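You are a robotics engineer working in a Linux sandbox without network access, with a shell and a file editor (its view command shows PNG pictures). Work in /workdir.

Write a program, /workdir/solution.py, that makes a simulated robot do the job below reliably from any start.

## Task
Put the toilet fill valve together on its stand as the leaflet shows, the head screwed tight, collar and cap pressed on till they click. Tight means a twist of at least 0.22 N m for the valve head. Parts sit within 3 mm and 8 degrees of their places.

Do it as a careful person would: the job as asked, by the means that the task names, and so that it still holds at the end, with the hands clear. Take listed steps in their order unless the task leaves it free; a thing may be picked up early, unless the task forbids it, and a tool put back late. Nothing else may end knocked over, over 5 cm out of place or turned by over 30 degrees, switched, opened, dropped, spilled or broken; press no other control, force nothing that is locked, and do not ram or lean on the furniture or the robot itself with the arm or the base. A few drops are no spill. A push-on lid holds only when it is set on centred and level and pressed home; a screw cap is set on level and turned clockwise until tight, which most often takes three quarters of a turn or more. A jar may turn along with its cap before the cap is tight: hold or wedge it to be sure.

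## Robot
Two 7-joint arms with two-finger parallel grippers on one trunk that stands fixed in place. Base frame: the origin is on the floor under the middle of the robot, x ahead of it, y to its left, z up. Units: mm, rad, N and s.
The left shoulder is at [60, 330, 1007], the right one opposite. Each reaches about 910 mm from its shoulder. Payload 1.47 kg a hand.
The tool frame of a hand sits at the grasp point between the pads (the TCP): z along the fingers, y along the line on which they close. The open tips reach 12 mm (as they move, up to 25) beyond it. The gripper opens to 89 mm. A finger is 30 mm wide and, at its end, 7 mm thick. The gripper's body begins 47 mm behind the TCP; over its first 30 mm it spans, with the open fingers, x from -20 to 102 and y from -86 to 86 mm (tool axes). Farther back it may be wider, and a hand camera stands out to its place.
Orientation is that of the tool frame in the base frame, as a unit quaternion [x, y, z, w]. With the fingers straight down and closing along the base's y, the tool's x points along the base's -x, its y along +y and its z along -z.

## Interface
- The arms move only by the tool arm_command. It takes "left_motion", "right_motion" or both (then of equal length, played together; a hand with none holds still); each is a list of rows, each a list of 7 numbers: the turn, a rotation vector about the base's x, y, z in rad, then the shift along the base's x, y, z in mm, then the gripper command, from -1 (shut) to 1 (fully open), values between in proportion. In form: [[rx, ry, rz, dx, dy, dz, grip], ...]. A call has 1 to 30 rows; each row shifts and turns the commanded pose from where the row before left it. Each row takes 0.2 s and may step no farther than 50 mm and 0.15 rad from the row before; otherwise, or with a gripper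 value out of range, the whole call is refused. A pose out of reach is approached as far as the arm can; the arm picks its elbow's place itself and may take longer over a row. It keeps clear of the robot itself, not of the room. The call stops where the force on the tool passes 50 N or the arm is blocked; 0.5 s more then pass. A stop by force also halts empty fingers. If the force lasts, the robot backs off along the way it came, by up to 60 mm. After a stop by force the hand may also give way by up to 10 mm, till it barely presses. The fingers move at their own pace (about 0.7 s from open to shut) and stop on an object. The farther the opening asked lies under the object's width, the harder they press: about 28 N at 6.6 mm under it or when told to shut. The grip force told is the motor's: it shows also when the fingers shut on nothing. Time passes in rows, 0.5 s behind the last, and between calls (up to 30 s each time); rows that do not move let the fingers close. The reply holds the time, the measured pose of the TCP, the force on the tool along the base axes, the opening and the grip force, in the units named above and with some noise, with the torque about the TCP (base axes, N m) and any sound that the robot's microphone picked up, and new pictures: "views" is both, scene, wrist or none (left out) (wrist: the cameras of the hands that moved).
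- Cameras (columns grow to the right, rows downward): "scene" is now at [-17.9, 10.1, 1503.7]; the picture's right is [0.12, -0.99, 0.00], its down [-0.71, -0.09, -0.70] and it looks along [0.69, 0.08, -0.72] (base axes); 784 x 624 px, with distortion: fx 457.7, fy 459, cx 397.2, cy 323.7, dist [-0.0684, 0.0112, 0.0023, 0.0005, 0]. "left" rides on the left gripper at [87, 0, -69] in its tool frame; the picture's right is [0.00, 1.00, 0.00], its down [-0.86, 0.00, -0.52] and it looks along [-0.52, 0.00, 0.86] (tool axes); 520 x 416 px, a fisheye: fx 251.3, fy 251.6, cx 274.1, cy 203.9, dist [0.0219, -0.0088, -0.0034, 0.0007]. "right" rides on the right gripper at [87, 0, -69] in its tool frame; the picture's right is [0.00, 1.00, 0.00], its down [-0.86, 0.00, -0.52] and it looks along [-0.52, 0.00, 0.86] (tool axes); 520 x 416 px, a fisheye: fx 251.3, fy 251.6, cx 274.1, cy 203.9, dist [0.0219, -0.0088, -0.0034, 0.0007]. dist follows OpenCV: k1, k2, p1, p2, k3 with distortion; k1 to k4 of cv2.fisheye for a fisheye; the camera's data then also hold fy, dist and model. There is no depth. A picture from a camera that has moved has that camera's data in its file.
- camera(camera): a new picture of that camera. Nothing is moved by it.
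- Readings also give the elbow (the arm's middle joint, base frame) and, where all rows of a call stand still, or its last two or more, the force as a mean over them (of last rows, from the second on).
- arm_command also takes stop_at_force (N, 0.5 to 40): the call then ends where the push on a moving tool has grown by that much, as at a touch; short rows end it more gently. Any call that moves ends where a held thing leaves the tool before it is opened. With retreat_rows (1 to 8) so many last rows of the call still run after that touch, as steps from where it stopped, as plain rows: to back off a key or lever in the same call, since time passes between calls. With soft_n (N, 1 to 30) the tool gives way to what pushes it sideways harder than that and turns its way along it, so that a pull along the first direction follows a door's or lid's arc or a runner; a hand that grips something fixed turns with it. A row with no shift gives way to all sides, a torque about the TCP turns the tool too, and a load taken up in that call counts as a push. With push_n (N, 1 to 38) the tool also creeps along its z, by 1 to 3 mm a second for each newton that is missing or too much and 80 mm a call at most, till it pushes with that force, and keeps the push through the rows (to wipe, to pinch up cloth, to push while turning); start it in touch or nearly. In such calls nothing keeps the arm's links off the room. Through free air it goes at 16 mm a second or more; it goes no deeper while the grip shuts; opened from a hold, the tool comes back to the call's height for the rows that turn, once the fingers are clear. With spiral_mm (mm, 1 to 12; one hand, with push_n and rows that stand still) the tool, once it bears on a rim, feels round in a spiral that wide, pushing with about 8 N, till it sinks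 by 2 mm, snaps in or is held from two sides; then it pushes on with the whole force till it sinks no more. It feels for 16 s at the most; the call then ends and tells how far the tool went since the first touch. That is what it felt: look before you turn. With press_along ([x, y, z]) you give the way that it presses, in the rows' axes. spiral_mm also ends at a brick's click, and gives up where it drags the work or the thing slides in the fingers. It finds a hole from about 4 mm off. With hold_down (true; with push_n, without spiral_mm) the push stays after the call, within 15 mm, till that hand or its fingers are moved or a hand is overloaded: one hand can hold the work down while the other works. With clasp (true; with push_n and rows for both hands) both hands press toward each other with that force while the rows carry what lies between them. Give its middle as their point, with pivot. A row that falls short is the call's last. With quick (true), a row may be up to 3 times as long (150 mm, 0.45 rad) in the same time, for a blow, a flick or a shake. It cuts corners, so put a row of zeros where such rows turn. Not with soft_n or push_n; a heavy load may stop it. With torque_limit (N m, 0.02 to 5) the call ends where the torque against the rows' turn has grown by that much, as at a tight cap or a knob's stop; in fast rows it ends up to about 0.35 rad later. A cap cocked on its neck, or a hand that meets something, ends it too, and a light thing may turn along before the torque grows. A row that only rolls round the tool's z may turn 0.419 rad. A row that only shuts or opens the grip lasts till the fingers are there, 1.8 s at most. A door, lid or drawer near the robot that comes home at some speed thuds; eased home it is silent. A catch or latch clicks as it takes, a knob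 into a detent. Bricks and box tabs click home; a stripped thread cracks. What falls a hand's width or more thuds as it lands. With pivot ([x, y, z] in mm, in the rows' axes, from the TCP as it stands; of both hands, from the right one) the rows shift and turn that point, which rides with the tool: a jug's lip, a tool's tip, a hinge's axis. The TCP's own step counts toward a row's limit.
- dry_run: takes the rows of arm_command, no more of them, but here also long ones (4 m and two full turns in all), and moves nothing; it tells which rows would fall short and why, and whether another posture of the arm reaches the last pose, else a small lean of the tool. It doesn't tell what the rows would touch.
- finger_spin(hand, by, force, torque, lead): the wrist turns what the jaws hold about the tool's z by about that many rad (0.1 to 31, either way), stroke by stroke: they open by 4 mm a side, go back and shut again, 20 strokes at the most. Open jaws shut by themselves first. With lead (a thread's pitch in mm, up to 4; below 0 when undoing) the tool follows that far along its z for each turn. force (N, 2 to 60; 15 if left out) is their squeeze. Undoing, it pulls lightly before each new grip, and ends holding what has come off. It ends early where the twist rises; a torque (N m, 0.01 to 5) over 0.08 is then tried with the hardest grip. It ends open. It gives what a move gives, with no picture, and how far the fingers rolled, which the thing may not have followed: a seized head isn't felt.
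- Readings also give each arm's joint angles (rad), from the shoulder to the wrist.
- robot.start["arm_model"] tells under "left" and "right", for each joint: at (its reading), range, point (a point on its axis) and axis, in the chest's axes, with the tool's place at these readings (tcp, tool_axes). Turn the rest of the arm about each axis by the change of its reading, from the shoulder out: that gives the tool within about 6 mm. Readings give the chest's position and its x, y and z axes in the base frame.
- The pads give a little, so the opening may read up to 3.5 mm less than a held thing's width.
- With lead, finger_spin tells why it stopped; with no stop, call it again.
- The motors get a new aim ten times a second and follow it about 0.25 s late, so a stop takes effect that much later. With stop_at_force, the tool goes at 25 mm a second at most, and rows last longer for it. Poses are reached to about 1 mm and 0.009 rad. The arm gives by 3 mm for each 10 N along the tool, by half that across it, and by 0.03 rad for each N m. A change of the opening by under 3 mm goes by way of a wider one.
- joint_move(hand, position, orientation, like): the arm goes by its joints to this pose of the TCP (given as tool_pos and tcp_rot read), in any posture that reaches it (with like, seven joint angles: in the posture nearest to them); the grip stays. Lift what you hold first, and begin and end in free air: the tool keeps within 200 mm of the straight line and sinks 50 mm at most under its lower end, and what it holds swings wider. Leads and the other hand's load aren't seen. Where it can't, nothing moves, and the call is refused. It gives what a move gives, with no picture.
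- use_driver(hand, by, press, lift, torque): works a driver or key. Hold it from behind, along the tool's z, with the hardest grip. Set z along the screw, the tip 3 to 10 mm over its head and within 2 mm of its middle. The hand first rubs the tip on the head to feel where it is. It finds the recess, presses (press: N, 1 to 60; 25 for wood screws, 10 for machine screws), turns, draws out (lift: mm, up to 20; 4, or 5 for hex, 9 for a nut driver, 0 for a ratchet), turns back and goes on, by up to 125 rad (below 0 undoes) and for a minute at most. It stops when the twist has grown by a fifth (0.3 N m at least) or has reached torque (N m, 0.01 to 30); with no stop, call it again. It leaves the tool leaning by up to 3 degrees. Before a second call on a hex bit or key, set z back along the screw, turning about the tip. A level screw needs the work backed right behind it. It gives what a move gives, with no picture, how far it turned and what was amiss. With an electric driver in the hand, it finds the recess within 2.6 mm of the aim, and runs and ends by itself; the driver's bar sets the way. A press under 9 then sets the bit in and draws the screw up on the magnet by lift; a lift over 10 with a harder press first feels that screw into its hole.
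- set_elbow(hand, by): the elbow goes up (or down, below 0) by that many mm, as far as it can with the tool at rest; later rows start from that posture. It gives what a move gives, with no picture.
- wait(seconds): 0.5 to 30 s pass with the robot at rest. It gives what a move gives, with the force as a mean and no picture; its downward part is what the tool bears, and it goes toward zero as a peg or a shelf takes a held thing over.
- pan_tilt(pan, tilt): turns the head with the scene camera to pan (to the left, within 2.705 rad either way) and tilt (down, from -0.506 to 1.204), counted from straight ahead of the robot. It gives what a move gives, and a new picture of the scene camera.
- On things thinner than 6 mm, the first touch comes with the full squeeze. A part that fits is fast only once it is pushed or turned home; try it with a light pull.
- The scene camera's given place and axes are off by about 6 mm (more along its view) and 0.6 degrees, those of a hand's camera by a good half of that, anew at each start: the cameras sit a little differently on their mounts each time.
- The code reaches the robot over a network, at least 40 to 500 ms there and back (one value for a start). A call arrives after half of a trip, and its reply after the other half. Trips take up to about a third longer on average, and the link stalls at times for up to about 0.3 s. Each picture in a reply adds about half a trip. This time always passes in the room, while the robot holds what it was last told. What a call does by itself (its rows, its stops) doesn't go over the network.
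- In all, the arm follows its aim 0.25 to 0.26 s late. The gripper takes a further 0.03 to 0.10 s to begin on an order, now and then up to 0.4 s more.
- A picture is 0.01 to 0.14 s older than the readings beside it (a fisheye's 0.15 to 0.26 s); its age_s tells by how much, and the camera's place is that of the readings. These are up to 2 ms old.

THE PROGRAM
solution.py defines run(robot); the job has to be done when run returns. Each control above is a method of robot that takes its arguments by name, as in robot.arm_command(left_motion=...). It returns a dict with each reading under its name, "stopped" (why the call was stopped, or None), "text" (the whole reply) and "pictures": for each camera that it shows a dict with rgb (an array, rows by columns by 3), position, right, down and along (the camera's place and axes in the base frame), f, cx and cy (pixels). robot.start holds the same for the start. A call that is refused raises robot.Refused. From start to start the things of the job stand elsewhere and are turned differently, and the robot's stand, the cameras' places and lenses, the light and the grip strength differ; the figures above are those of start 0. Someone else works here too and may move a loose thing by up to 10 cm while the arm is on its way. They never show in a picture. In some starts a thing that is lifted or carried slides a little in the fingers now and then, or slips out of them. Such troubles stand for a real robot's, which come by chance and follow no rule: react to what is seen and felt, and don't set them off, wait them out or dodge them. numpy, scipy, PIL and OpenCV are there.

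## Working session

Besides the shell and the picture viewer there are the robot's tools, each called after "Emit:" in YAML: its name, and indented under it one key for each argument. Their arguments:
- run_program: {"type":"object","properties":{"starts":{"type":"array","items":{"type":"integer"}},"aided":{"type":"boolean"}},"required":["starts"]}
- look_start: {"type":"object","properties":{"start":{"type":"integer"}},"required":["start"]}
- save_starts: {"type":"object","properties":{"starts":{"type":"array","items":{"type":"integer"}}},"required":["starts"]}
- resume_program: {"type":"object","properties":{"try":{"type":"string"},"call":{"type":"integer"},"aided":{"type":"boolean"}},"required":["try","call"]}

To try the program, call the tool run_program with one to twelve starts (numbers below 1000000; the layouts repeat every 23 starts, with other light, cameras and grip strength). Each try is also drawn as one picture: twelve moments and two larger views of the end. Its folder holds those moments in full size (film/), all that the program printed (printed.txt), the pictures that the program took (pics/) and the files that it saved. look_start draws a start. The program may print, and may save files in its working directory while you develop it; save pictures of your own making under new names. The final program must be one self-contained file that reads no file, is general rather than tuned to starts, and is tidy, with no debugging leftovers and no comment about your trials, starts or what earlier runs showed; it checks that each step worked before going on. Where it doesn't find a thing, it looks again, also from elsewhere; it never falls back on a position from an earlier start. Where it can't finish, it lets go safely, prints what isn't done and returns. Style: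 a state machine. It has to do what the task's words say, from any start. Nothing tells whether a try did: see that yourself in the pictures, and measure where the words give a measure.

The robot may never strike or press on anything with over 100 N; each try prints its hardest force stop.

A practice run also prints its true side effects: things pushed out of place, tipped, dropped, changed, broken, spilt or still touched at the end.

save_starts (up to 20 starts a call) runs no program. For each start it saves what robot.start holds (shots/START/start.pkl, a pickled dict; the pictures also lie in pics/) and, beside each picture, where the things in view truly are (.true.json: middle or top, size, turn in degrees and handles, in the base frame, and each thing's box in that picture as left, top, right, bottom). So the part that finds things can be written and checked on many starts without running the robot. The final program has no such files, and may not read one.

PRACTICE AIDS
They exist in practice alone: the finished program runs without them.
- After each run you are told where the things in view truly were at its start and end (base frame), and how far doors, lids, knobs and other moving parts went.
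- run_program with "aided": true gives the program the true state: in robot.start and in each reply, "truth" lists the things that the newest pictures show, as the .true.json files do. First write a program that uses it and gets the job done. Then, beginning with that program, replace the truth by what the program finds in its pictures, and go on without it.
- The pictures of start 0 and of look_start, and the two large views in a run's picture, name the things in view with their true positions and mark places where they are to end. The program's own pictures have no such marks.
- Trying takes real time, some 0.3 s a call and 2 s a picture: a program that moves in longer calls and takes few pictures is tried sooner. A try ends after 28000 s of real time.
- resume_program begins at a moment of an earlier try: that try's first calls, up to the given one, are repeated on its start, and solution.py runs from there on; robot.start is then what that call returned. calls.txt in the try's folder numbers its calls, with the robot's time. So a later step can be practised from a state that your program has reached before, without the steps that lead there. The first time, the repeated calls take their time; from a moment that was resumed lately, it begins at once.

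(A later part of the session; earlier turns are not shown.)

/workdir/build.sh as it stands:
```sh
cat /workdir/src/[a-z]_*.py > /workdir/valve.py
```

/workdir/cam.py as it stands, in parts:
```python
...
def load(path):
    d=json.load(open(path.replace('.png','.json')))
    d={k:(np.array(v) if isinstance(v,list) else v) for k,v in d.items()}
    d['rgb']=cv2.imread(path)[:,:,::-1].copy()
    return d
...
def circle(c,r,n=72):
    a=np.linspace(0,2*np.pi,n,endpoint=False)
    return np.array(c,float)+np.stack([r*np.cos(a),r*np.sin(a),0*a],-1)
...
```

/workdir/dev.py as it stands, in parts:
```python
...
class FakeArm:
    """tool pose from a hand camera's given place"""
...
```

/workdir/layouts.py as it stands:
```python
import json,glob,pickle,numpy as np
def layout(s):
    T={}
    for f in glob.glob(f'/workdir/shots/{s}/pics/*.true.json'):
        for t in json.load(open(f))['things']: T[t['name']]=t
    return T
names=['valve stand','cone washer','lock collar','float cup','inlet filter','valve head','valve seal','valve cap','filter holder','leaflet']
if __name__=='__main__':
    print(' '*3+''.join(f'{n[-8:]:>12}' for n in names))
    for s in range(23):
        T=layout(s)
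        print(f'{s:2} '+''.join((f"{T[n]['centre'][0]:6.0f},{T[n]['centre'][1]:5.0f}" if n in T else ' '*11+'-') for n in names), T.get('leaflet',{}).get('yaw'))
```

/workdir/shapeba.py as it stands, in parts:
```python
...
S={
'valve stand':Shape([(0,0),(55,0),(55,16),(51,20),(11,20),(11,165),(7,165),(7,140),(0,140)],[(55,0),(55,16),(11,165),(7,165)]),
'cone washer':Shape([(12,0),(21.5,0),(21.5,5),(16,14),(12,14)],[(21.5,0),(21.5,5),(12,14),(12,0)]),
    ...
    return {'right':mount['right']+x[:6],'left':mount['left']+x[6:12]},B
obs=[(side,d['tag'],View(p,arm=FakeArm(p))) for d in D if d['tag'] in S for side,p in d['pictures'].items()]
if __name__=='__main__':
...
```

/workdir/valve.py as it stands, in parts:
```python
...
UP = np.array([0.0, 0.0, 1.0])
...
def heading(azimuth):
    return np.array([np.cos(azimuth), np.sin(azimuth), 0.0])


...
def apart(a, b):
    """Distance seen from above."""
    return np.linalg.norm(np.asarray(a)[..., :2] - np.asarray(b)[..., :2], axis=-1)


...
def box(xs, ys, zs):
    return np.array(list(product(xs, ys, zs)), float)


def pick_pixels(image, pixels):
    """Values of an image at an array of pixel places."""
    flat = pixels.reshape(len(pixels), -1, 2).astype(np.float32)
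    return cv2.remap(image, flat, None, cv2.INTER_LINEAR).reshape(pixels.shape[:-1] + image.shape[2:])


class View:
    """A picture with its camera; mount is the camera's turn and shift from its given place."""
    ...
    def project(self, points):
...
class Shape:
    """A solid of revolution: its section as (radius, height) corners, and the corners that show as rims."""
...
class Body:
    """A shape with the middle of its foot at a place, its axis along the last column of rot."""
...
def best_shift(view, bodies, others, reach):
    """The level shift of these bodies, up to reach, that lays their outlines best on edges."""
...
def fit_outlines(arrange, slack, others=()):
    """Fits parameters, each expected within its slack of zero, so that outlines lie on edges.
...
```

View /workdir/m.png

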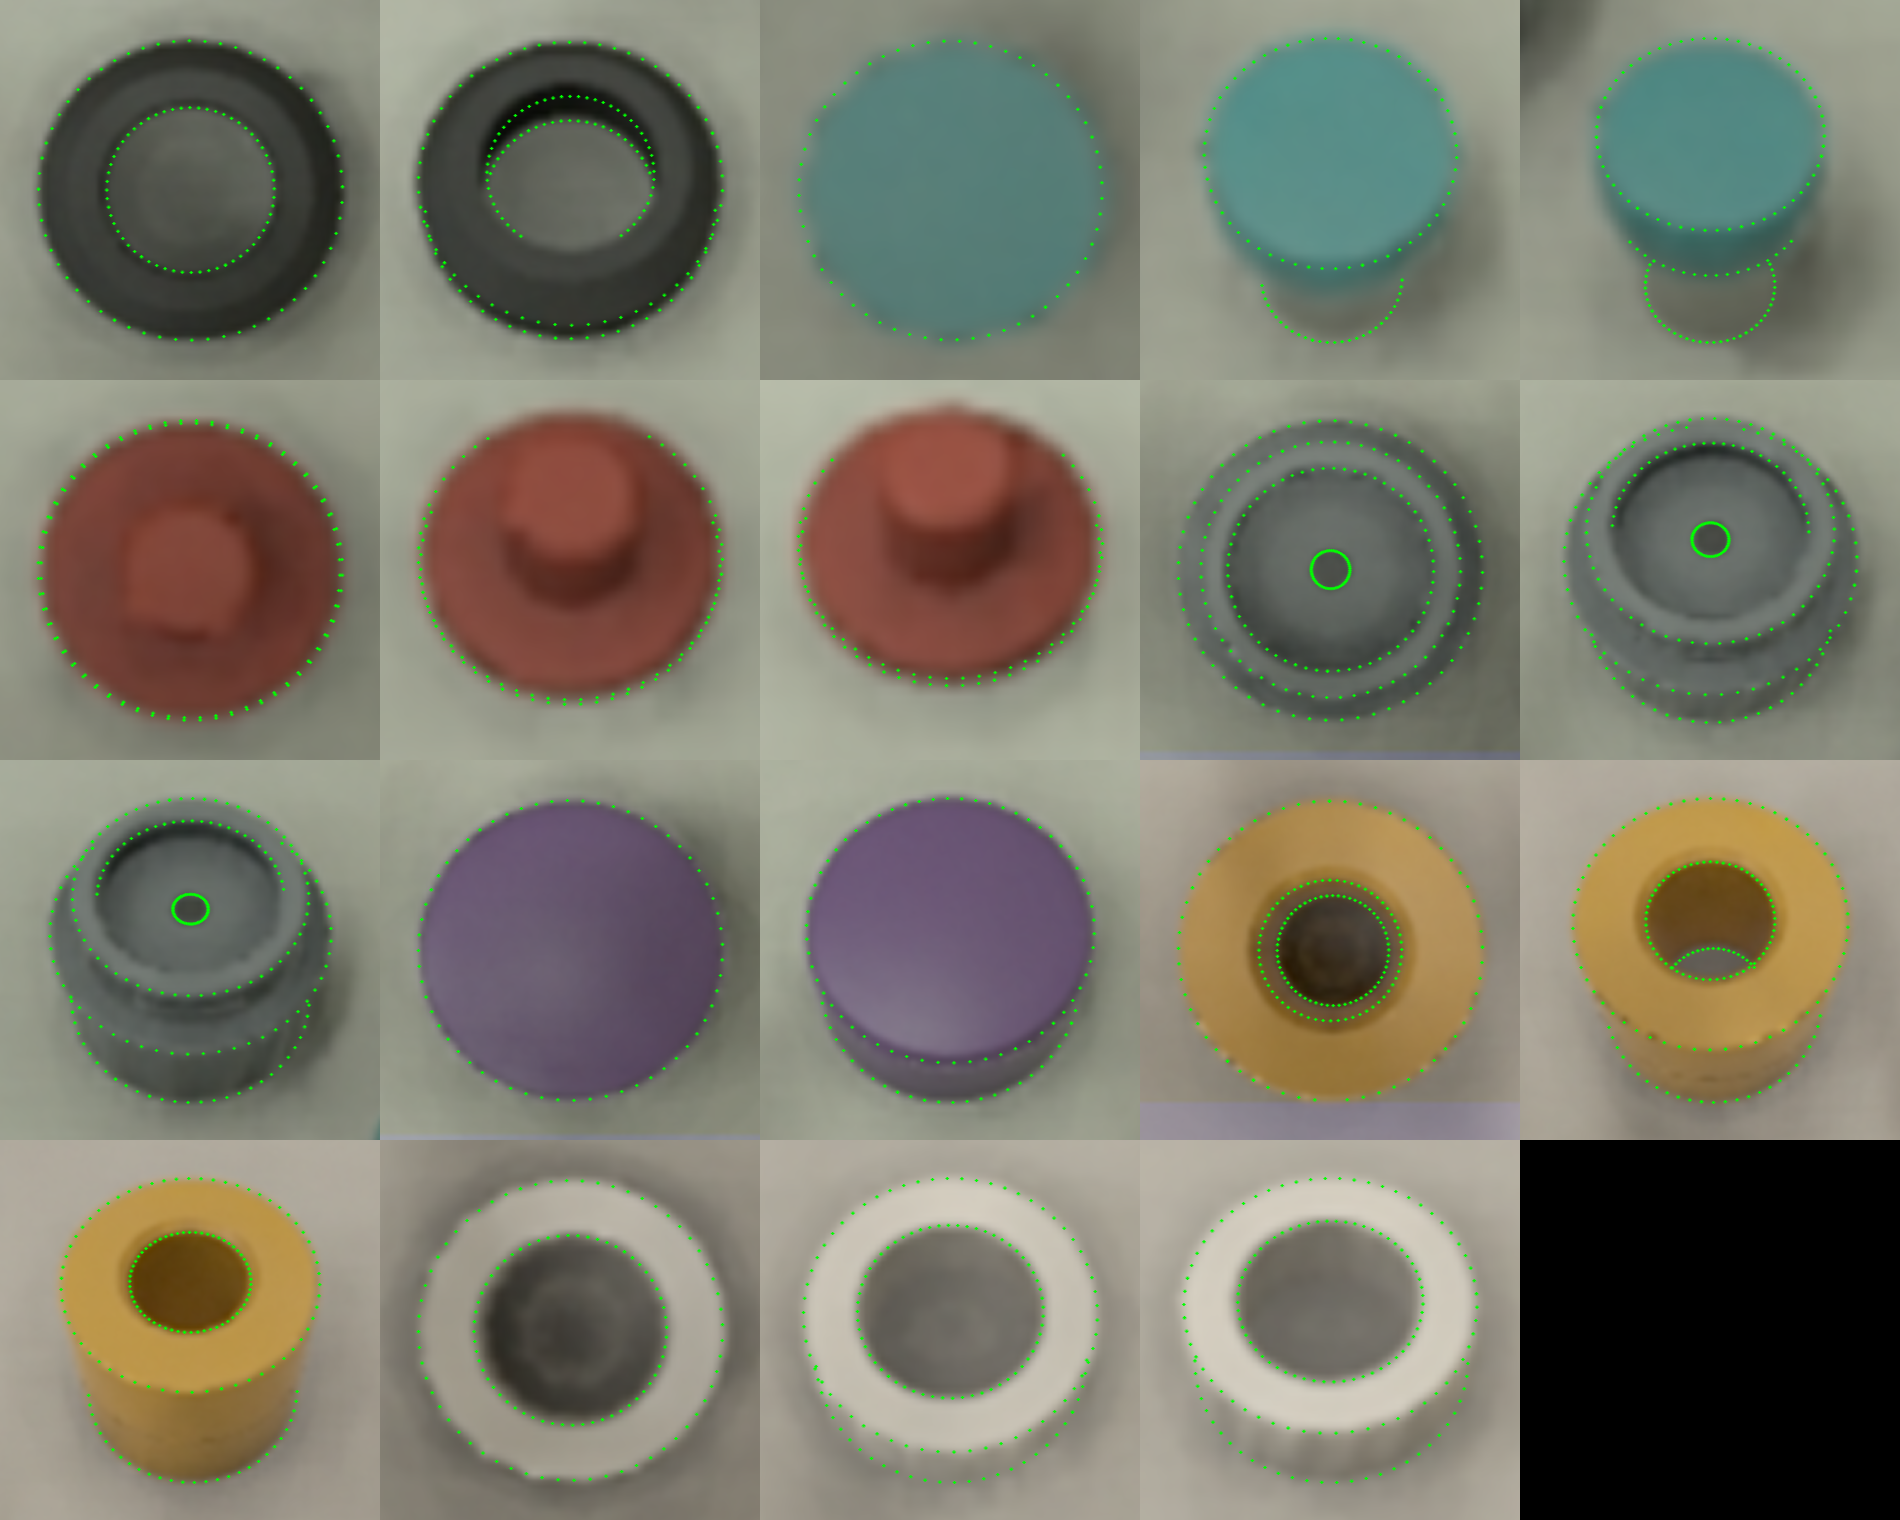

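```bash
cd /workdir; cat > src/d_things.py <<'EOF'

# ---------------------------------------------------------------- the things of the job

@dataclass(eq=False)
class Kind:
    """What a thing looks like and, for a part, how it is held and where it goes."""
    name: str
    shape: Shape
    colour: tuple       # log brightness, red over green and blue over green, against the table
    face: tuple         # inner radius, outer radius and height of the face that shows from above
    width: float = 0    # between the pads
    low: float = 0      # the fingers' lowest corner, above the foot
    entry: float = 0    # height of the foot above the table where the part meets the stack
    rest: float = 0     # where it comes to rest by itself
    seat: float = 0     # where it is home
    fixing: str = ""

    @property
    def ring(self):
        return self.entry - self.rest > 50


STAND = Kind("stand",
             Shape([(0, 0), (58, 0), (58, 13), (54, 20), (11.8, 20), (11.8, 165), (7.2, 165), (7.2, 141), (0, 141)],
                   [(58, 0), (58, 13.2), (11.9, 165), (7.2, 165)]),
             (-0.62, -0.17, 0.15), (30, 54, 20))
HOLDER = Kind("filter holder", Shape([(0, 0), (31, 0), (31, 17), (0, 17)], []), (-0.35, 0.23, -0.37), (9, 21, 17))
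WASHER = Kind("cone washer",
              Shape([(12.5, 0), (22, 0), (22, 6.5), (16.5, 14), (12.5, 14)],
                    [(21.8, 0), (21.8, 6.5), (12.5, 14), (12.5, 0)]),
              (-1.25, 0.01, 0.0), (13, 21, 10), width=43, low=2, entry=165, rest=20, seat=20)
COLLAR = Kind("lock collar",
              Shape([(12.3, 0), (19.5, 0), (19.5, 16), (12.3, 16)], [(19.5, 16), (12.3, 16)]),
              (0.17, -0.01, 0.01), (13.5, 18.5, 16), width=38.5, low=2.5, entry=165, rest=37, seat=35, fixing="click")
CUP = Kind("float cup",
           Shape([(13, 0), (27.4, 0), (27.4, 49.6), (15, 50), (13, 48)], [(27.4, 49.6), (12.9, 48), (27.4, 0), (13, 0)]),
           (-0.27, 0.22, -0.72), (16, 26, 50), width=54, low=20, entry=165, rest=51, seat=51)
FILTER = Kind("inlet filter",
              Shape([(0, 0), (6.3, 0), (6.3, 20), (10.2, 20), (10.2, 29), (0, 29)], [(10.2, 28.7), (10, 20)]),
              (-0.44, -0.52, 0.07), (0, 8.5, 29), width=20.4, low=21.5, entry=165, rest=145, seat=145)
HEAD = Kind("valve head",
            Shape([(0, 0), (22, 0), (22, 20), (23.5, 23), (18.5, 28), (18.8, 34), (15, 34), (15, 28), (0, 28)],
                  [(23.5, 23), (18.8, 33.7), (15, 33.7), (22, 0), (2.9, 28.3)]),
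            (-0.57, -0.04, 0.09), (0, 20, 29), width=46, low=8, entry=165, rest=158, seat=152, fixing="screw")
SEAL = Kind("valve seal",
            Shape([(0, 0), (14, 0), (14, 2.5), (6, 2.5), (6, 17), (0, 17)], [(13.9, 2), (5.6, 16)]),
            (-1.09, 0.84, -0.10), (0, 11.5, 4), width=12.6, low=7.5, entry=186, rest=180, seat=180)
CAP = Kind("valve cap",
           Shape([(0, 0), (23.7, 0), (23.7, 24.5), (14, 27), (0, 28)], [(23.6, 24.5), (23.8, 0)]),
           (-0.61, 0.30, 0.53), (0, 21, 26), width=47.5, low=8, entry=186, rest=177, seat=176, fixing="click")
PARTS = (WASHER, COLLAR, CUP, FILTER, HEAD, SEAL, CAP)     # in the leaflet's order
THINGS = (STAND, HOLDER) + PARTS
CELL = 2.5


def annulus(inner, outer):
    steps = np.arange(-int(outer / CELL) - 1, int(outer / CELL) + 2) * CELL
    radii = np.hypot(steps[:, None], steps)
    kernel = np.clip((outer - radii) / CELL + 0.5, 0, 1) * np.clip((radii - inner) / CELL + 0.5 + (inner == 0), 0, 1)
    return (kernel / kernel.sum()).astype(np.float32)


class Colours:
    """A picture's colours as they differ from the table's, which is sampled at the given places."""

    def __init__(self, view, table_places):
        log = np.log(view.image + 8)
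        tone = np.dstack([log.mean(2), log[..., 0] - log[..., 1], log[..., 2] - log[..., 1]])
        pixels = view.project(table_places)
        samples = pick_pixels(tone, pixels)[pick_pixels(view.free, pixels) > 0.99]
        if len(samples) < 30:
            samples = tone[::16, ::16][view.free[::16, ::16] > 0]
        near = np.linalg.norm((samples[:, None] - samples[::5]) / [0.15, 0.03, 0.03], axis=2) < 1
        tone -= np.median(samples[near[:, near.sum(0).argmax()]], 0)
        plain = (np.abs(tone[..., 1:]) < 0.05).all(2) & (np.abs(tone[..., 0] + 0.1) < 0.35)
        weight = plain * view.free
        tone[..., 0] -= cv2.blur(weight * tone[..., 0], (61, 61)) / (cv2.blur(weight, (61, 61)) + 0.02)
        self.view, self.tone = view, tone
        self.table = weight * (np.abs(tone[..., 0] + 0.08) < 0.17)

    def likeness(self, kind):
        spread = [0.05 + 0.25 * abs(kind.colour[0]) + 0.2 * np.hypot(*kind.colour[1:]),
                  *[0.035 + 0.22 * np.hypot(*kind.colour[1:])] * 2]
        misfit = np.sum(((self.tone - kind.colour) / spread) ** 2, 2)
        return (np.exp(-misfit ** 2 / 18) * self.view.free).astype(np.float32)

    def spots(self, kind, middle, reach):
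        """Where, within reach of a place on the table, this kind of thing shows: (score, foot), best first."""
        inner, outer, height = kind.face
        steps = np.arange(-reach - 2 * outer, reach + 2 * outer, CELL)
        feet = box(steps, steps, [0]).reshape(len(steps), -1, 3) + middle
        pixels = self.view.project(feet + UP * height)
        like, table, free = (pick_pixels(image, pixels) for image in (self.likeness(kind), self.table, self.view.free))
        face, around = annulus(inner, outer), annulus(kind.shape.radius + 6, kind.shape.radius + 20)
        seen = np.maximum(cv2.filter2D(free, -1, around), 0.5)
        score = cv2.filter2D(like, -1, face) - cv2.filter2D(like, -1, around) / seen
        score *= np.clip(cv2.filter2D(table, -1, around) / seen / 0.6, 0.2, 1)
        peaks = (score > 0.15) & (score == cv2.dilate(score, np.ones((13, 13))))
        return sorted(zip(score[peaks].tolist(), feet[peaks]), key=lambda spot: -spot[0])[:4]

EOF
sh build.sh
cat > /tmp/t.py <<'EOF'
import sys; sys.path.insert(0,'/workdir')
from dev import *
import time
NAME={STAND:'valve stand'}
for s in range(23):
    st=pickle.load(open(f'shots/{s}/start.pkl','rb')); T=layouts.layout(s)
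    pan=st['head pan, tilt'][0]
    sector=np.array([heading(pan+a)*d+UP*740 for a in np.linspace(-.45,.45,30) for d in np.linspace(580,800,12)])
    mid=heading(pan)*700+UP*740
    for cn,p in st['pictures'].items():
        t=time.time()
        C=Colours(View(p,arm=FakeArm(p) if cn!='scene' else None),sector)
        seen={t['name'] for t in json.load(open(f'shots/{s}/pics/000_{cn}.true.json'))['things']}
        line=''
        for k in THINGS:
            n=NAME.get(k,k.name); sp=C.spots(k,mid,520)
            good=[a for a,f in sp if apart(f,T[n]['centre'])<28]; bad=[a for a,f in sp if apart(f,T[n]['centre'])>=28]
            line+=f" {'*' if n in seen else ' '}{max(good,default=0):.2f}/{max(bad,default=0):.2f}".replace('0.00','  - ').replace('0.',' .')
        if s%2==0 or s==19: print(f'{s:2} {cn:5}',line,round(time.time()-t,1))
EOF
python /tmp/t.py
```

```text
 0 scene  * .86/ .15 * .99/  -  * .84/ .65 *  - / .55 * .27/ .64 * .97/  -  * .83/ .67 * .97/  -  * .91/  -  1.2
 0 right  * .71/ .16 * .99/ .25 * .78/ .26 * .42/ .53 * .80/ .44 * .97/  -  * .80/ .29 * .92/  -  * .90/  -  1.0
 0 left   * .87/ .17 * .98/  -  * .83/ .24 *  - / .53 * .82/ .51 * .93/  -  * .70/ .70 *  - /  -  * .58/ .17 1.1
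 2 scene  * .79/  -  * .98/  -  *  - / .53 *  - / .59 * .81/ .59 * .97/  -  * .82/ .65 * .96/  -  * .89/  -  1.1
 2 right  * .48/ .19 * .98/  -  * .60/ .28 *  - / .59 * .52/ .51 * .95/  -  * .91/ .35 * .91/  -  * .88/  -  1.0
 2 left   * .79/ .15 * .95/  -  * .67/ .34 * .50/ .58 *  - / .67 * .97/  -  * .70/ .67 *  - /  -  *  - /  -  1.0
 4 scene  * .87/ .15 * .98/ .22 * .72/ .53 *  - / .62 * .78/ .61 * .94/  -  * .82/ .46 * .86/  -  * .96/  -  1.0
 4 right  * .44/ .16 * .98/ .23 * .44/ .27 *  - / .59 * .85/ .46 * .95/  -  * .84/ .31 * .92/ .20 * .98/  -  1.0
 4 left   * .86/ .18 * .98/ .16 * .69/ .25 * .56/ .60 * .83/ .28 * .98/  -  * .78/ .55 * .89/ .31 * .88/  -  1.0
 6 scene  * .82/  -  * .98/ .19 * .63/ .74 *  - / .75 * .50/ .56 * .95/  -  * .90/ .69 * .93/  -  *  - /  -  1.0
 6 right  * .78/  -  * .99/ .38 * .56/ .25 *  - / .60 * .80/ .39 * .93/  -  * .97/ .55 * .89/  -  * .52/  -  1.0
 6 left   * .74/ .23 * .98/ .22 * .77/ .50 *  - / .62 * .81/ .62 * .98/  -  * .85/ .34 * .92/ .40 * .86/ .25 0.9
 8 scene  * .73/  -  * .98/ .25 * .41/ .42 *  - / .62 * .76/ .60 * .95/  -  * .83/ .63 * .93/ .17 * .91/  -  1.0
 8 right  * .37/  -  * .98/ .24 * .70/ .37 *  - / .63 * .81/ .51 * .87/  -  * .88/ .41 * .85/  -  * .89/  -  1.0
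 8 left   * .85/ .15 * .98/  -  * .75/ .26 * .58/ .59 *  - / .28 * .97/  -  * .80/ .58 * .96/  -  *  - /  -  1.0
10 scene  * .82/  -  * .98/  -  * .72/ .46 *  - / .61 * .34/ .60 * .95/  -  * .87/ .64 * .94/  -  * .92/  -  1.0
10 right  * .83/  -  * .98/ .31 * .58/ .33 *  - / .54 * .69/ .36 * .93/  -  *  - / .65 * .90/  -  * .89/  -  1.0
10 left   * .77/  -  * .98/  -  *  - / .22 *  - / .58 * .83/ .56 *  - /  -  * .85/ .63 * .98/  -  *  - /  -  1.0
12 scene  *  - / .89 * .98/  -  *  - / .56 * .68/ .57 * .44/ .66 *  - / .91 * .89/ .66 * .88/  -  *  - / .40 1.1
12 right  * .86/ .15 * .99/ .32 * .79/ .36 *  - / .53 * .55/ .45 * .94/  -  * .84/ .54 * .92/  -  * .90/  -  1.0
12 left   * .55/ .18 * .97/  -  *  - / .31 * .59/ .55 * .78/ .67 * .92/  -  * .92/ .59 * .97/  -  * .82/  -  1.0
14 scene  *  - / .80 * .98/ .20 * .64/ .70 *  - / .53 * .86/ .44 * .97/  -  *  - / .68 * .94/ .28 *  - / .21 1.0
14 right  * .71/  -  * .30/  -  *  - / .58 *  - / .49 *  - /  -  *  - /  -  * .80/ .58 * .90/  -  * .93/  -  1.0
14 left   * .81/ .21 * .98/ .18 * .82/ .24 *  - / .66 * .84/ .45 *  - /  -  *  - / .66 *  - /  -  *  - / .16 1.0
16 scene  * .86/ .22 * .98/ .21 * .69/ .49 *  - / .64 * .72/ .53 * .97/  -  * .85/ .69 * .41/  -  *  - /  -  1.0
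16 right  * .51/ .27 * .99/ .33 * .71/ .32 *  - / .58 * .78/ .45 * .96/  -  * .89/ .44 * .88/  -  * .89/  -  1.0
16 left   * .87/ .21 * .98/ .20 * .33/ .31 *  - / .57 * .82/ .53 * .96/  -  *  - / .60 * .90/ .46 * .80/ .30 1.0
18 scene  * .72/ .17 * .98/ .25 * .77/ .44 * .58/ .54 * .81/ .54 * .93/  -  * .86/ .59 * .88/  -  * .96/  -  1.0
18 right  * .41/ .36 * .98/ .17 * .62/ .28 *  - / .56 * .84/ .53 * .98/  -  * .93/ .28 * .89/  -  * .94/  -  1.0
18 left   * .80/ .18 * .99/  -  * .84/ .35 *  - / .55 *  - / .26 * .95/  -  * .79/ .52 * .94/  -  * .97/ .17 1.0
19 scene  * .85/ .19 * .97/ .28 * .50/ .44 *  - / .53 * .82/ .50 *  - /  -  * .82/ .66 * .91/  -  *  - /  -  1.1
19 right  * .82/  -  * .97/ .15 * .69/ .31 *  - / .52 *  - / .20 * .98/  -  * .94/ .36 * .86/  -  * .99/ .21 1.0
19 left   * .87/ .19 * .98/ .17 * .51/ .27 *  - / .54 *  - / .32 *  - /  -  * .77/ .68 * .91/  -  * .79/  -  1.0
20 scene  * .84/  -  * .98/ .17 * .76/ .57 * .58/ .56 * .21/ .59 * .92/  -  *  - / .64 * .87/  -  * .55/  -  1.0
20 right  * .88/ .15 * .98/  -  * .79/ .29 *  - / .59 *  - / .26 * .97/  -  * .78/ .42 * .88/  -  * .94/  -  1.0
20 left   * .80/ .18 * .98/  -  * .86/ .26 *  - / .55 * .46/ .66 * .95/  -  * .46/ .44 * .95/ .23 * .71/  -  0.9
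22 scene  * .72/ .23 * .98/ .19 * .69/ .49 *  - / .49 * .53/ .56 * .96/  -  * .90/ .70 * .92/  -  * .93/  -  1.0
22 right  * .26/ .17 * .98/ .29 * .69/ .27 * .59/ .61 * .76/ .43 * .96/  -  * .91/ .37 * .95/  -  * .94/  -  0.9
22 left   * .87/ .15 * .99/ .17 * .73/ .23 * .60/ .58 * .38/ .50 * .95/  -  * .88/ .43 * .94/ .21 *  - /  -  0.9
```

```bash
cd /workdir; cat > /tmp/t2.py <<'EOF'
import sys; sys.path.insert(0,'/workdir')
from dev import *
rows=[]
for s,cn in ((0,'left'),(6,'left'),(12,'right'),(7,'right')):
    st=pickle.load(open(f'shots/{s}/start.pkl','rb')); T=layouts.layout(s)
    pan=st['head pan, tilt'][0]; p=st['pictures'][cn]
    sector=np.array([heading(pan+a)*d+UP*740 for a in np.linspace(-.45,.45,30) for d in np.linspace(580,800,12)])
    C=Colours(View(p,arm=FakeArm(p)),sector)
    g=lambda a:np.dstack([np.clip(a*255,0,255).astype(np.uint8)]*3)
    im=p['rgb'].copy()
    for a,f in C.spots(COLLAR,heading(pan)*700+UP*740,520): cv2.circle(im,tuple(C.view.project(f).astype(int).tolist()),14,(255,0,0),1)
    rows.append(np.hstack([im,g(C.tone[...,0]*1.5+.5),g(C.table),g(C.likeness(COLLAR))])[:330])
cv2.imwrite('m.png',np.vstack(rows)[:,:,::-1])
EOF
python /tmp/t2.py
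```

```text
(no output)
```

View /workdir/m.png

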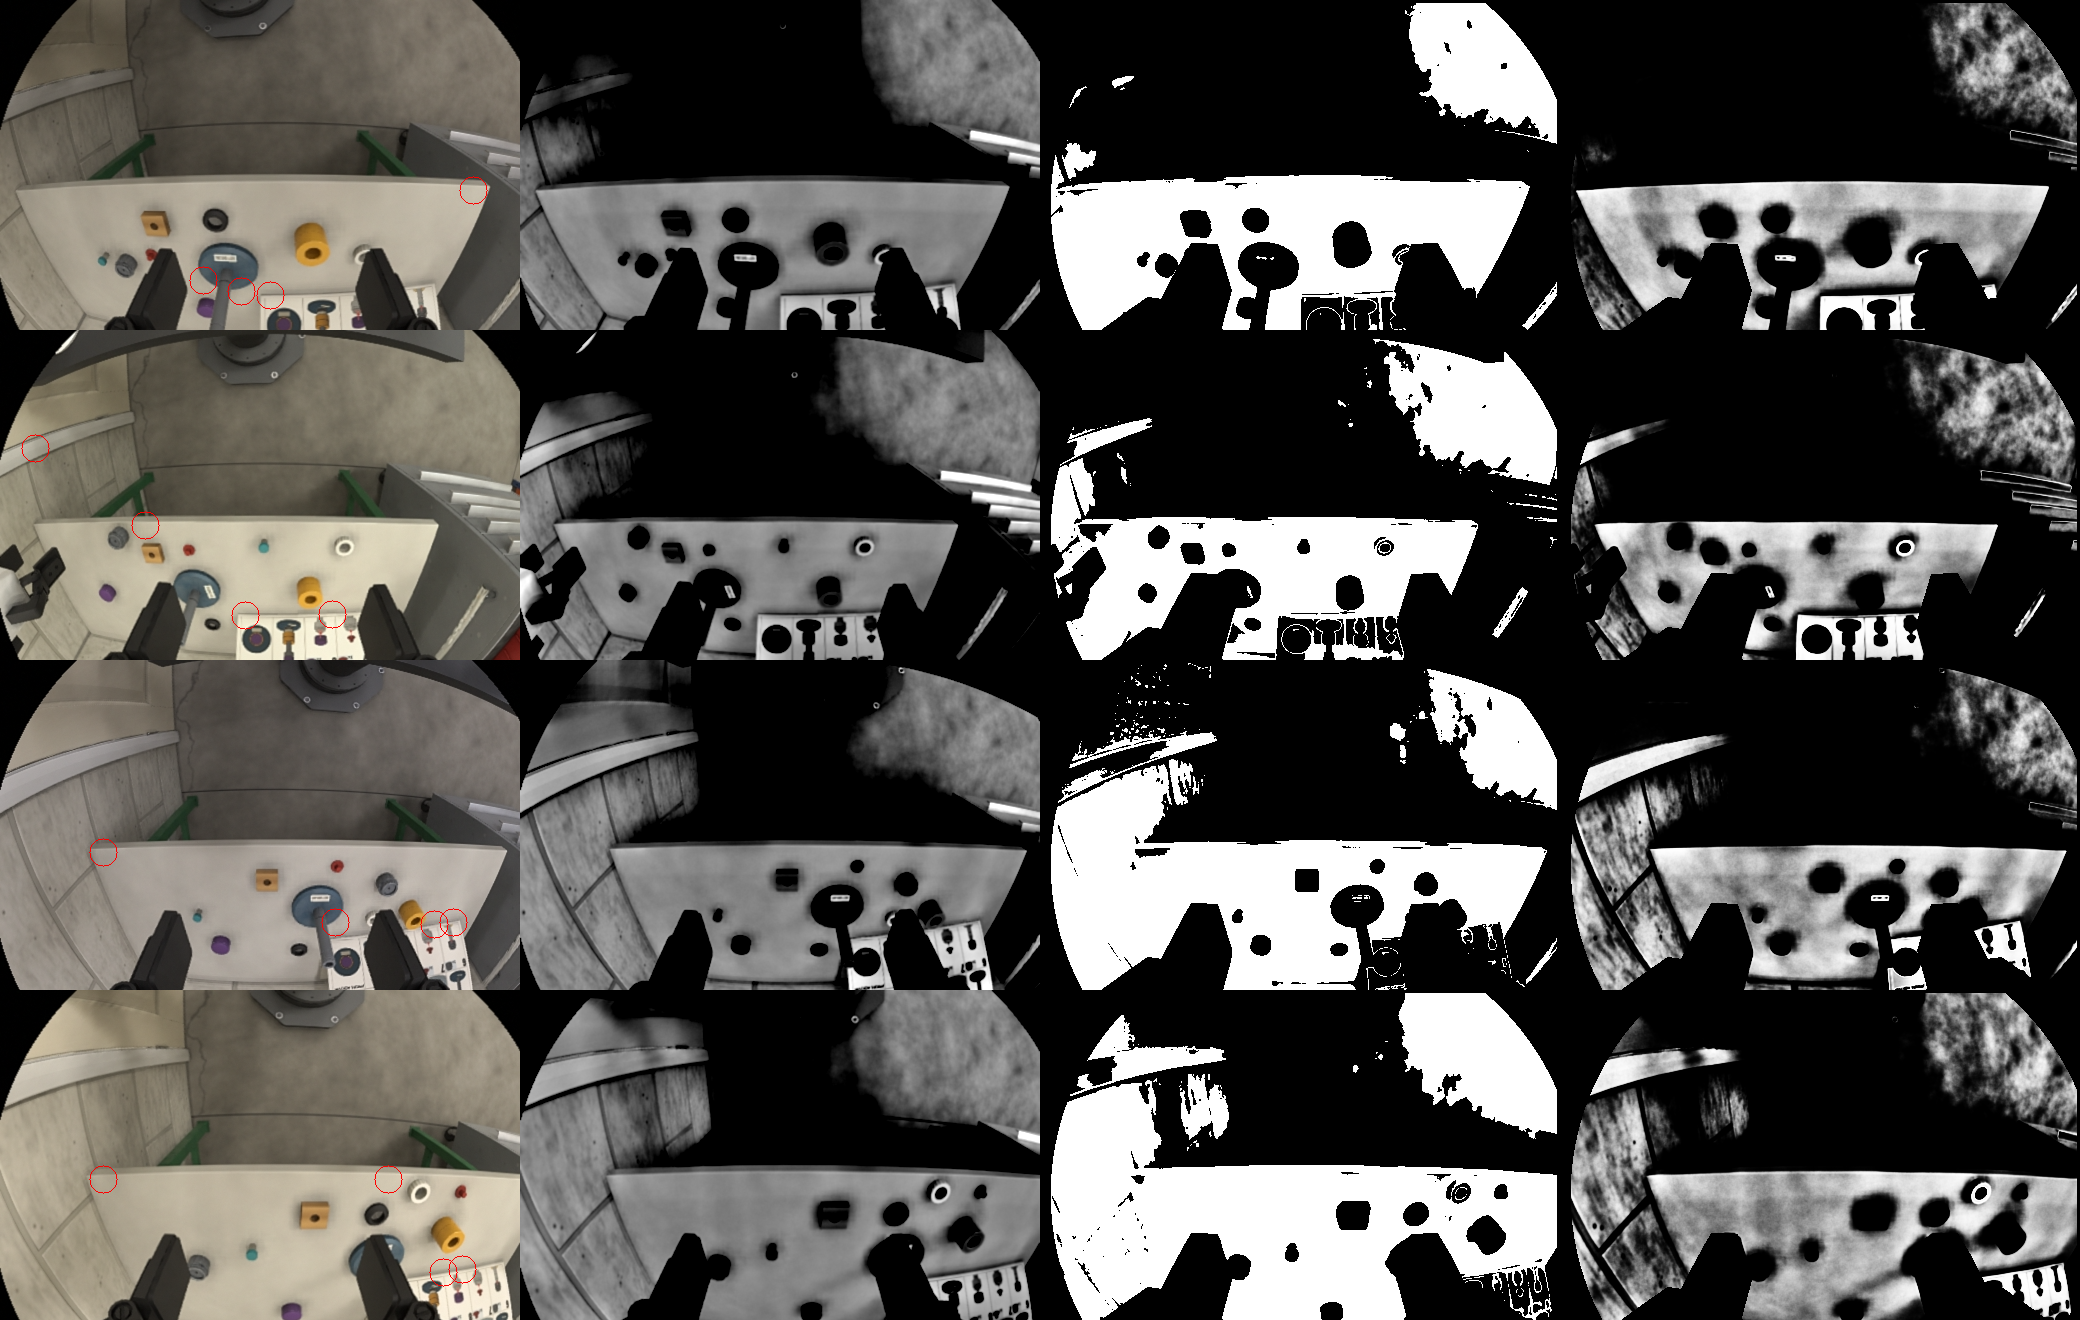

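```bash
cd /workdir; python - <<'EOF'
import re
s=open('src/d_things.py').read()
a=s.index('        self.view, self.tone = view, tone'); b=s.index('    def spots(')
s=s[:a]+'''        self.view, self.table = view, weight * (np.abs(tone[..., 0] + 0.1) < 0.18)
        odds = {kind: self.odds(tone, kind.colour) for kind in THINGS}
        total = sum(odds.values()) + sum(self.odds(tone, (shade, 0, 0)) for shade in (-0.03, -0.25, -0.5)) + 0.01
        self.likeness = {kind: (odds[kind] / total * view.free).astype(np.float32) for kind in THINGS}

    @staticmethod
    def odds(tone, colour):
        vivid = np.hypot(*colour[1:])
        spread = np.array([0.03 + 0.2 * abs(colour[0]) + 0.2 * vivid, 0.03 + 0.17 * vivid, 0.03 + 0.17 * vivid])
        return np.exp(-0.5 * np.sum(((tone - colour) / spread) ** 2, 2))

'''+s[b:]
s=s.replace('self.likeness(kind)','self.likeness[kind]')
open('src/d_things.py','w').write(s)
EOF
sh build.sh
cat > /tmp/t.py <<'EOF'
import sys; sys.path.insert(0,'/workdir')
from dev import *
import time
NAME={STAND:'valve stand'}
G={k:[] for k in THINGS};B={k:[] for k in THINGS}
for s in range(23):
    st=pickle.load(open(f'shots/{s}/start.pkl','rb')); T=layouts.layout(s)
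    pan=st['head pan, tilt'][0]
    sector=np.array([heading(pan+a)*d+UP*740 for a in np.linspace(-.45,.45,30) for d in np.linspace(580,800,12)])
    mid=heading(pan)*700+UP*740
    for cn,p in st['pictures'].items():
        V=View(p,arm=FakeArm(p) if cn!='scene' else None); C=Colours(V,sector)
        for k in THINGS:
            n=NAME.get(k,k.name); 
            for a,f in C.spots(k,mid,520):
                sup=1
                if len(k.shape.rims):
                    f=f+best_shift(V,[Body(k.shape,f)],[],5)
                    x,sup=fit_outlines(lambda q:[(V,[Body(k.shape,f+[*q,0])])],[4,4])
                (G if apart(f,T[n]['centre'])<(40 if cn=='scene' else 22) else B)[k].append((a,sup,cn=='scene'))
import matplotlib
EOF
sed -i '$d' /tmp/t.py; cat >> /tmp/t.py <<'EOF'
for k in THINGS:
  for sc in (0,1):
    g=np.array([x for x in G[k] if x[2]==sc]);b=np.array([x for x in B[k] if x[2]==sc]+[(0,0,0)])
    print(f'{k.name:14}',sc,len(g),'colour',np.percentile(g[:,0],[5,25,50]),'sup',np.percentile(g[:,1],[5,25,50]),'| bad',len(b)-1,b[np.argsort(-b[:,0]*b[:,1])[:4],:2].round(2).tolist())
EOF
python /tmp/t.py
```

```text
stand          0 46 colour [0.24 0.51 0.74] sup [0.46 0.52 0.57] | bad 50 [[0.38, 0.55], [0.36, 0.4], [0.43, 0.31], [0.36, 0.35]]
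stand          1 24 colour [0.7  0.76 0.8 ] sup [0.37 0.49 0.57] | bad 29 [[0.18, 0.45], [0.15, 0.53], [0.17, 0.47], [0.19, 0.43]]
filter holder  0 46 colour [0.86 0.9  0.9 ] sup [1. 1. 1.] | bad 48 [[0.35, 1.0], [0.33, 1.0], [0.3, 1.0], [0.3, 1.0]]
filter holder  1 23 colour [0.91 0.92 0.92] sup [1. 1. 1.] | bad 35 [[0.37, 1.0], [0.26, 1.0], [0.26, 1.0], [0.26, 1.0]]
cone washer    0 43 colour [0.53 0.73 0.79] sup [0.57 0.73 0.77] | bad 139 [[0.55, 0.45], [0.37, 0.58], [0.32, 0.57], [0.5, 0.36]]
cone washer    1 20 colour [0.54 0.75 0.81] sup [0.66 0.74 0.77] | bad 72 [[0.79, 0.55], [0.77, 0.57], [0.74, 0.5], [0.75, 0.48]]
lock collar    0 35 colour [0.55 0.63 0.74] sup [0.68 0.95 0.98] | bad 149 [[0.71, 0.58], [0.66, 0.57], [0.68, 0.5], [0.63, 0.53]]
lock collar    1 14 colour [0.59 0.65 0.7 ] sup [0.63 1.   1.  ] | bad 78 [[0.64, 0.6], [0.66, 0.53], [0.69, 0.49], [0.67, 0.48]]
float cup      0 37 colour [0.35 0.6  0.7 ] sup [0.71 0.89 0.94] | bad 43 [[0.71, 0.46], [0.61, 0.51], [0.63, 0.49], [0.66, 0.44]]
float cup      1 34 colour [0.23 0.51 0.68] sup [0.36 0.43 0.9 ] | bad 11 [[0.72, 0.47], [0.71, 0.44], [0.71, 0.44], [0.66, 0.43]]
inlet filter   0 39 colour [0.92 0.95 0.97] sup [0.77 0.9  0.93] | bad 0 [[0, 0]]
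inlet filter   1 22 colour [0.91 0.94 0.96] sup [0.9  0.91 0.92] | bad 2 [[0.21, 0.64], [0.17, 0.77], [0.0, 0.0]]
valve head     0 41 colour [0.59 0.73 0.77] sup [0.46 0.71 0.76] | bad 128 [[0.58, 0.63], [0.69, 0.5], [0.59, 0.59], [0.56, 0.61]]
valve head     1 20 colour [0.75 0.78 0.79] sup [0.55 0.75 0.8 ] | bad 72 [[0.58, 0.46], [0.5, 0.52], [0.45, 0.55], [0.5, 0.48]]
valve seal     0 40 colour [0.91 0.94 0.95] sup [0.81 0.95 0.99] | bad 14 [[0.7, 1.0], [0.57, 1.0], [0.58, 0.84], [0.62, 0.75]]
valve seal     1 23 colour [0.52 0.93 0.95] sup [0.74 0.96 1.  ] | bad 4 [[0.35, 0.59], [0.22, 0.68], [0.22, 0.57], [0.18, 0.66]]
valve cap      0 37 colour [0.58 0.81 0.86] sup [0.51 0.86 0.9 ] | bad 43 [[0.72, 0.89], [0.75, 0.53], [0.75, 0.48], [0.8, 0.42]]
valve cap      1 16 colour [0.49 0.87 0.88] sup [0.46 0.88 0.9 ] | bad 18 [[0.48, 0.42], [0.32, 0.45], [0.31, 0.39], [0.19, 0.57]]
```

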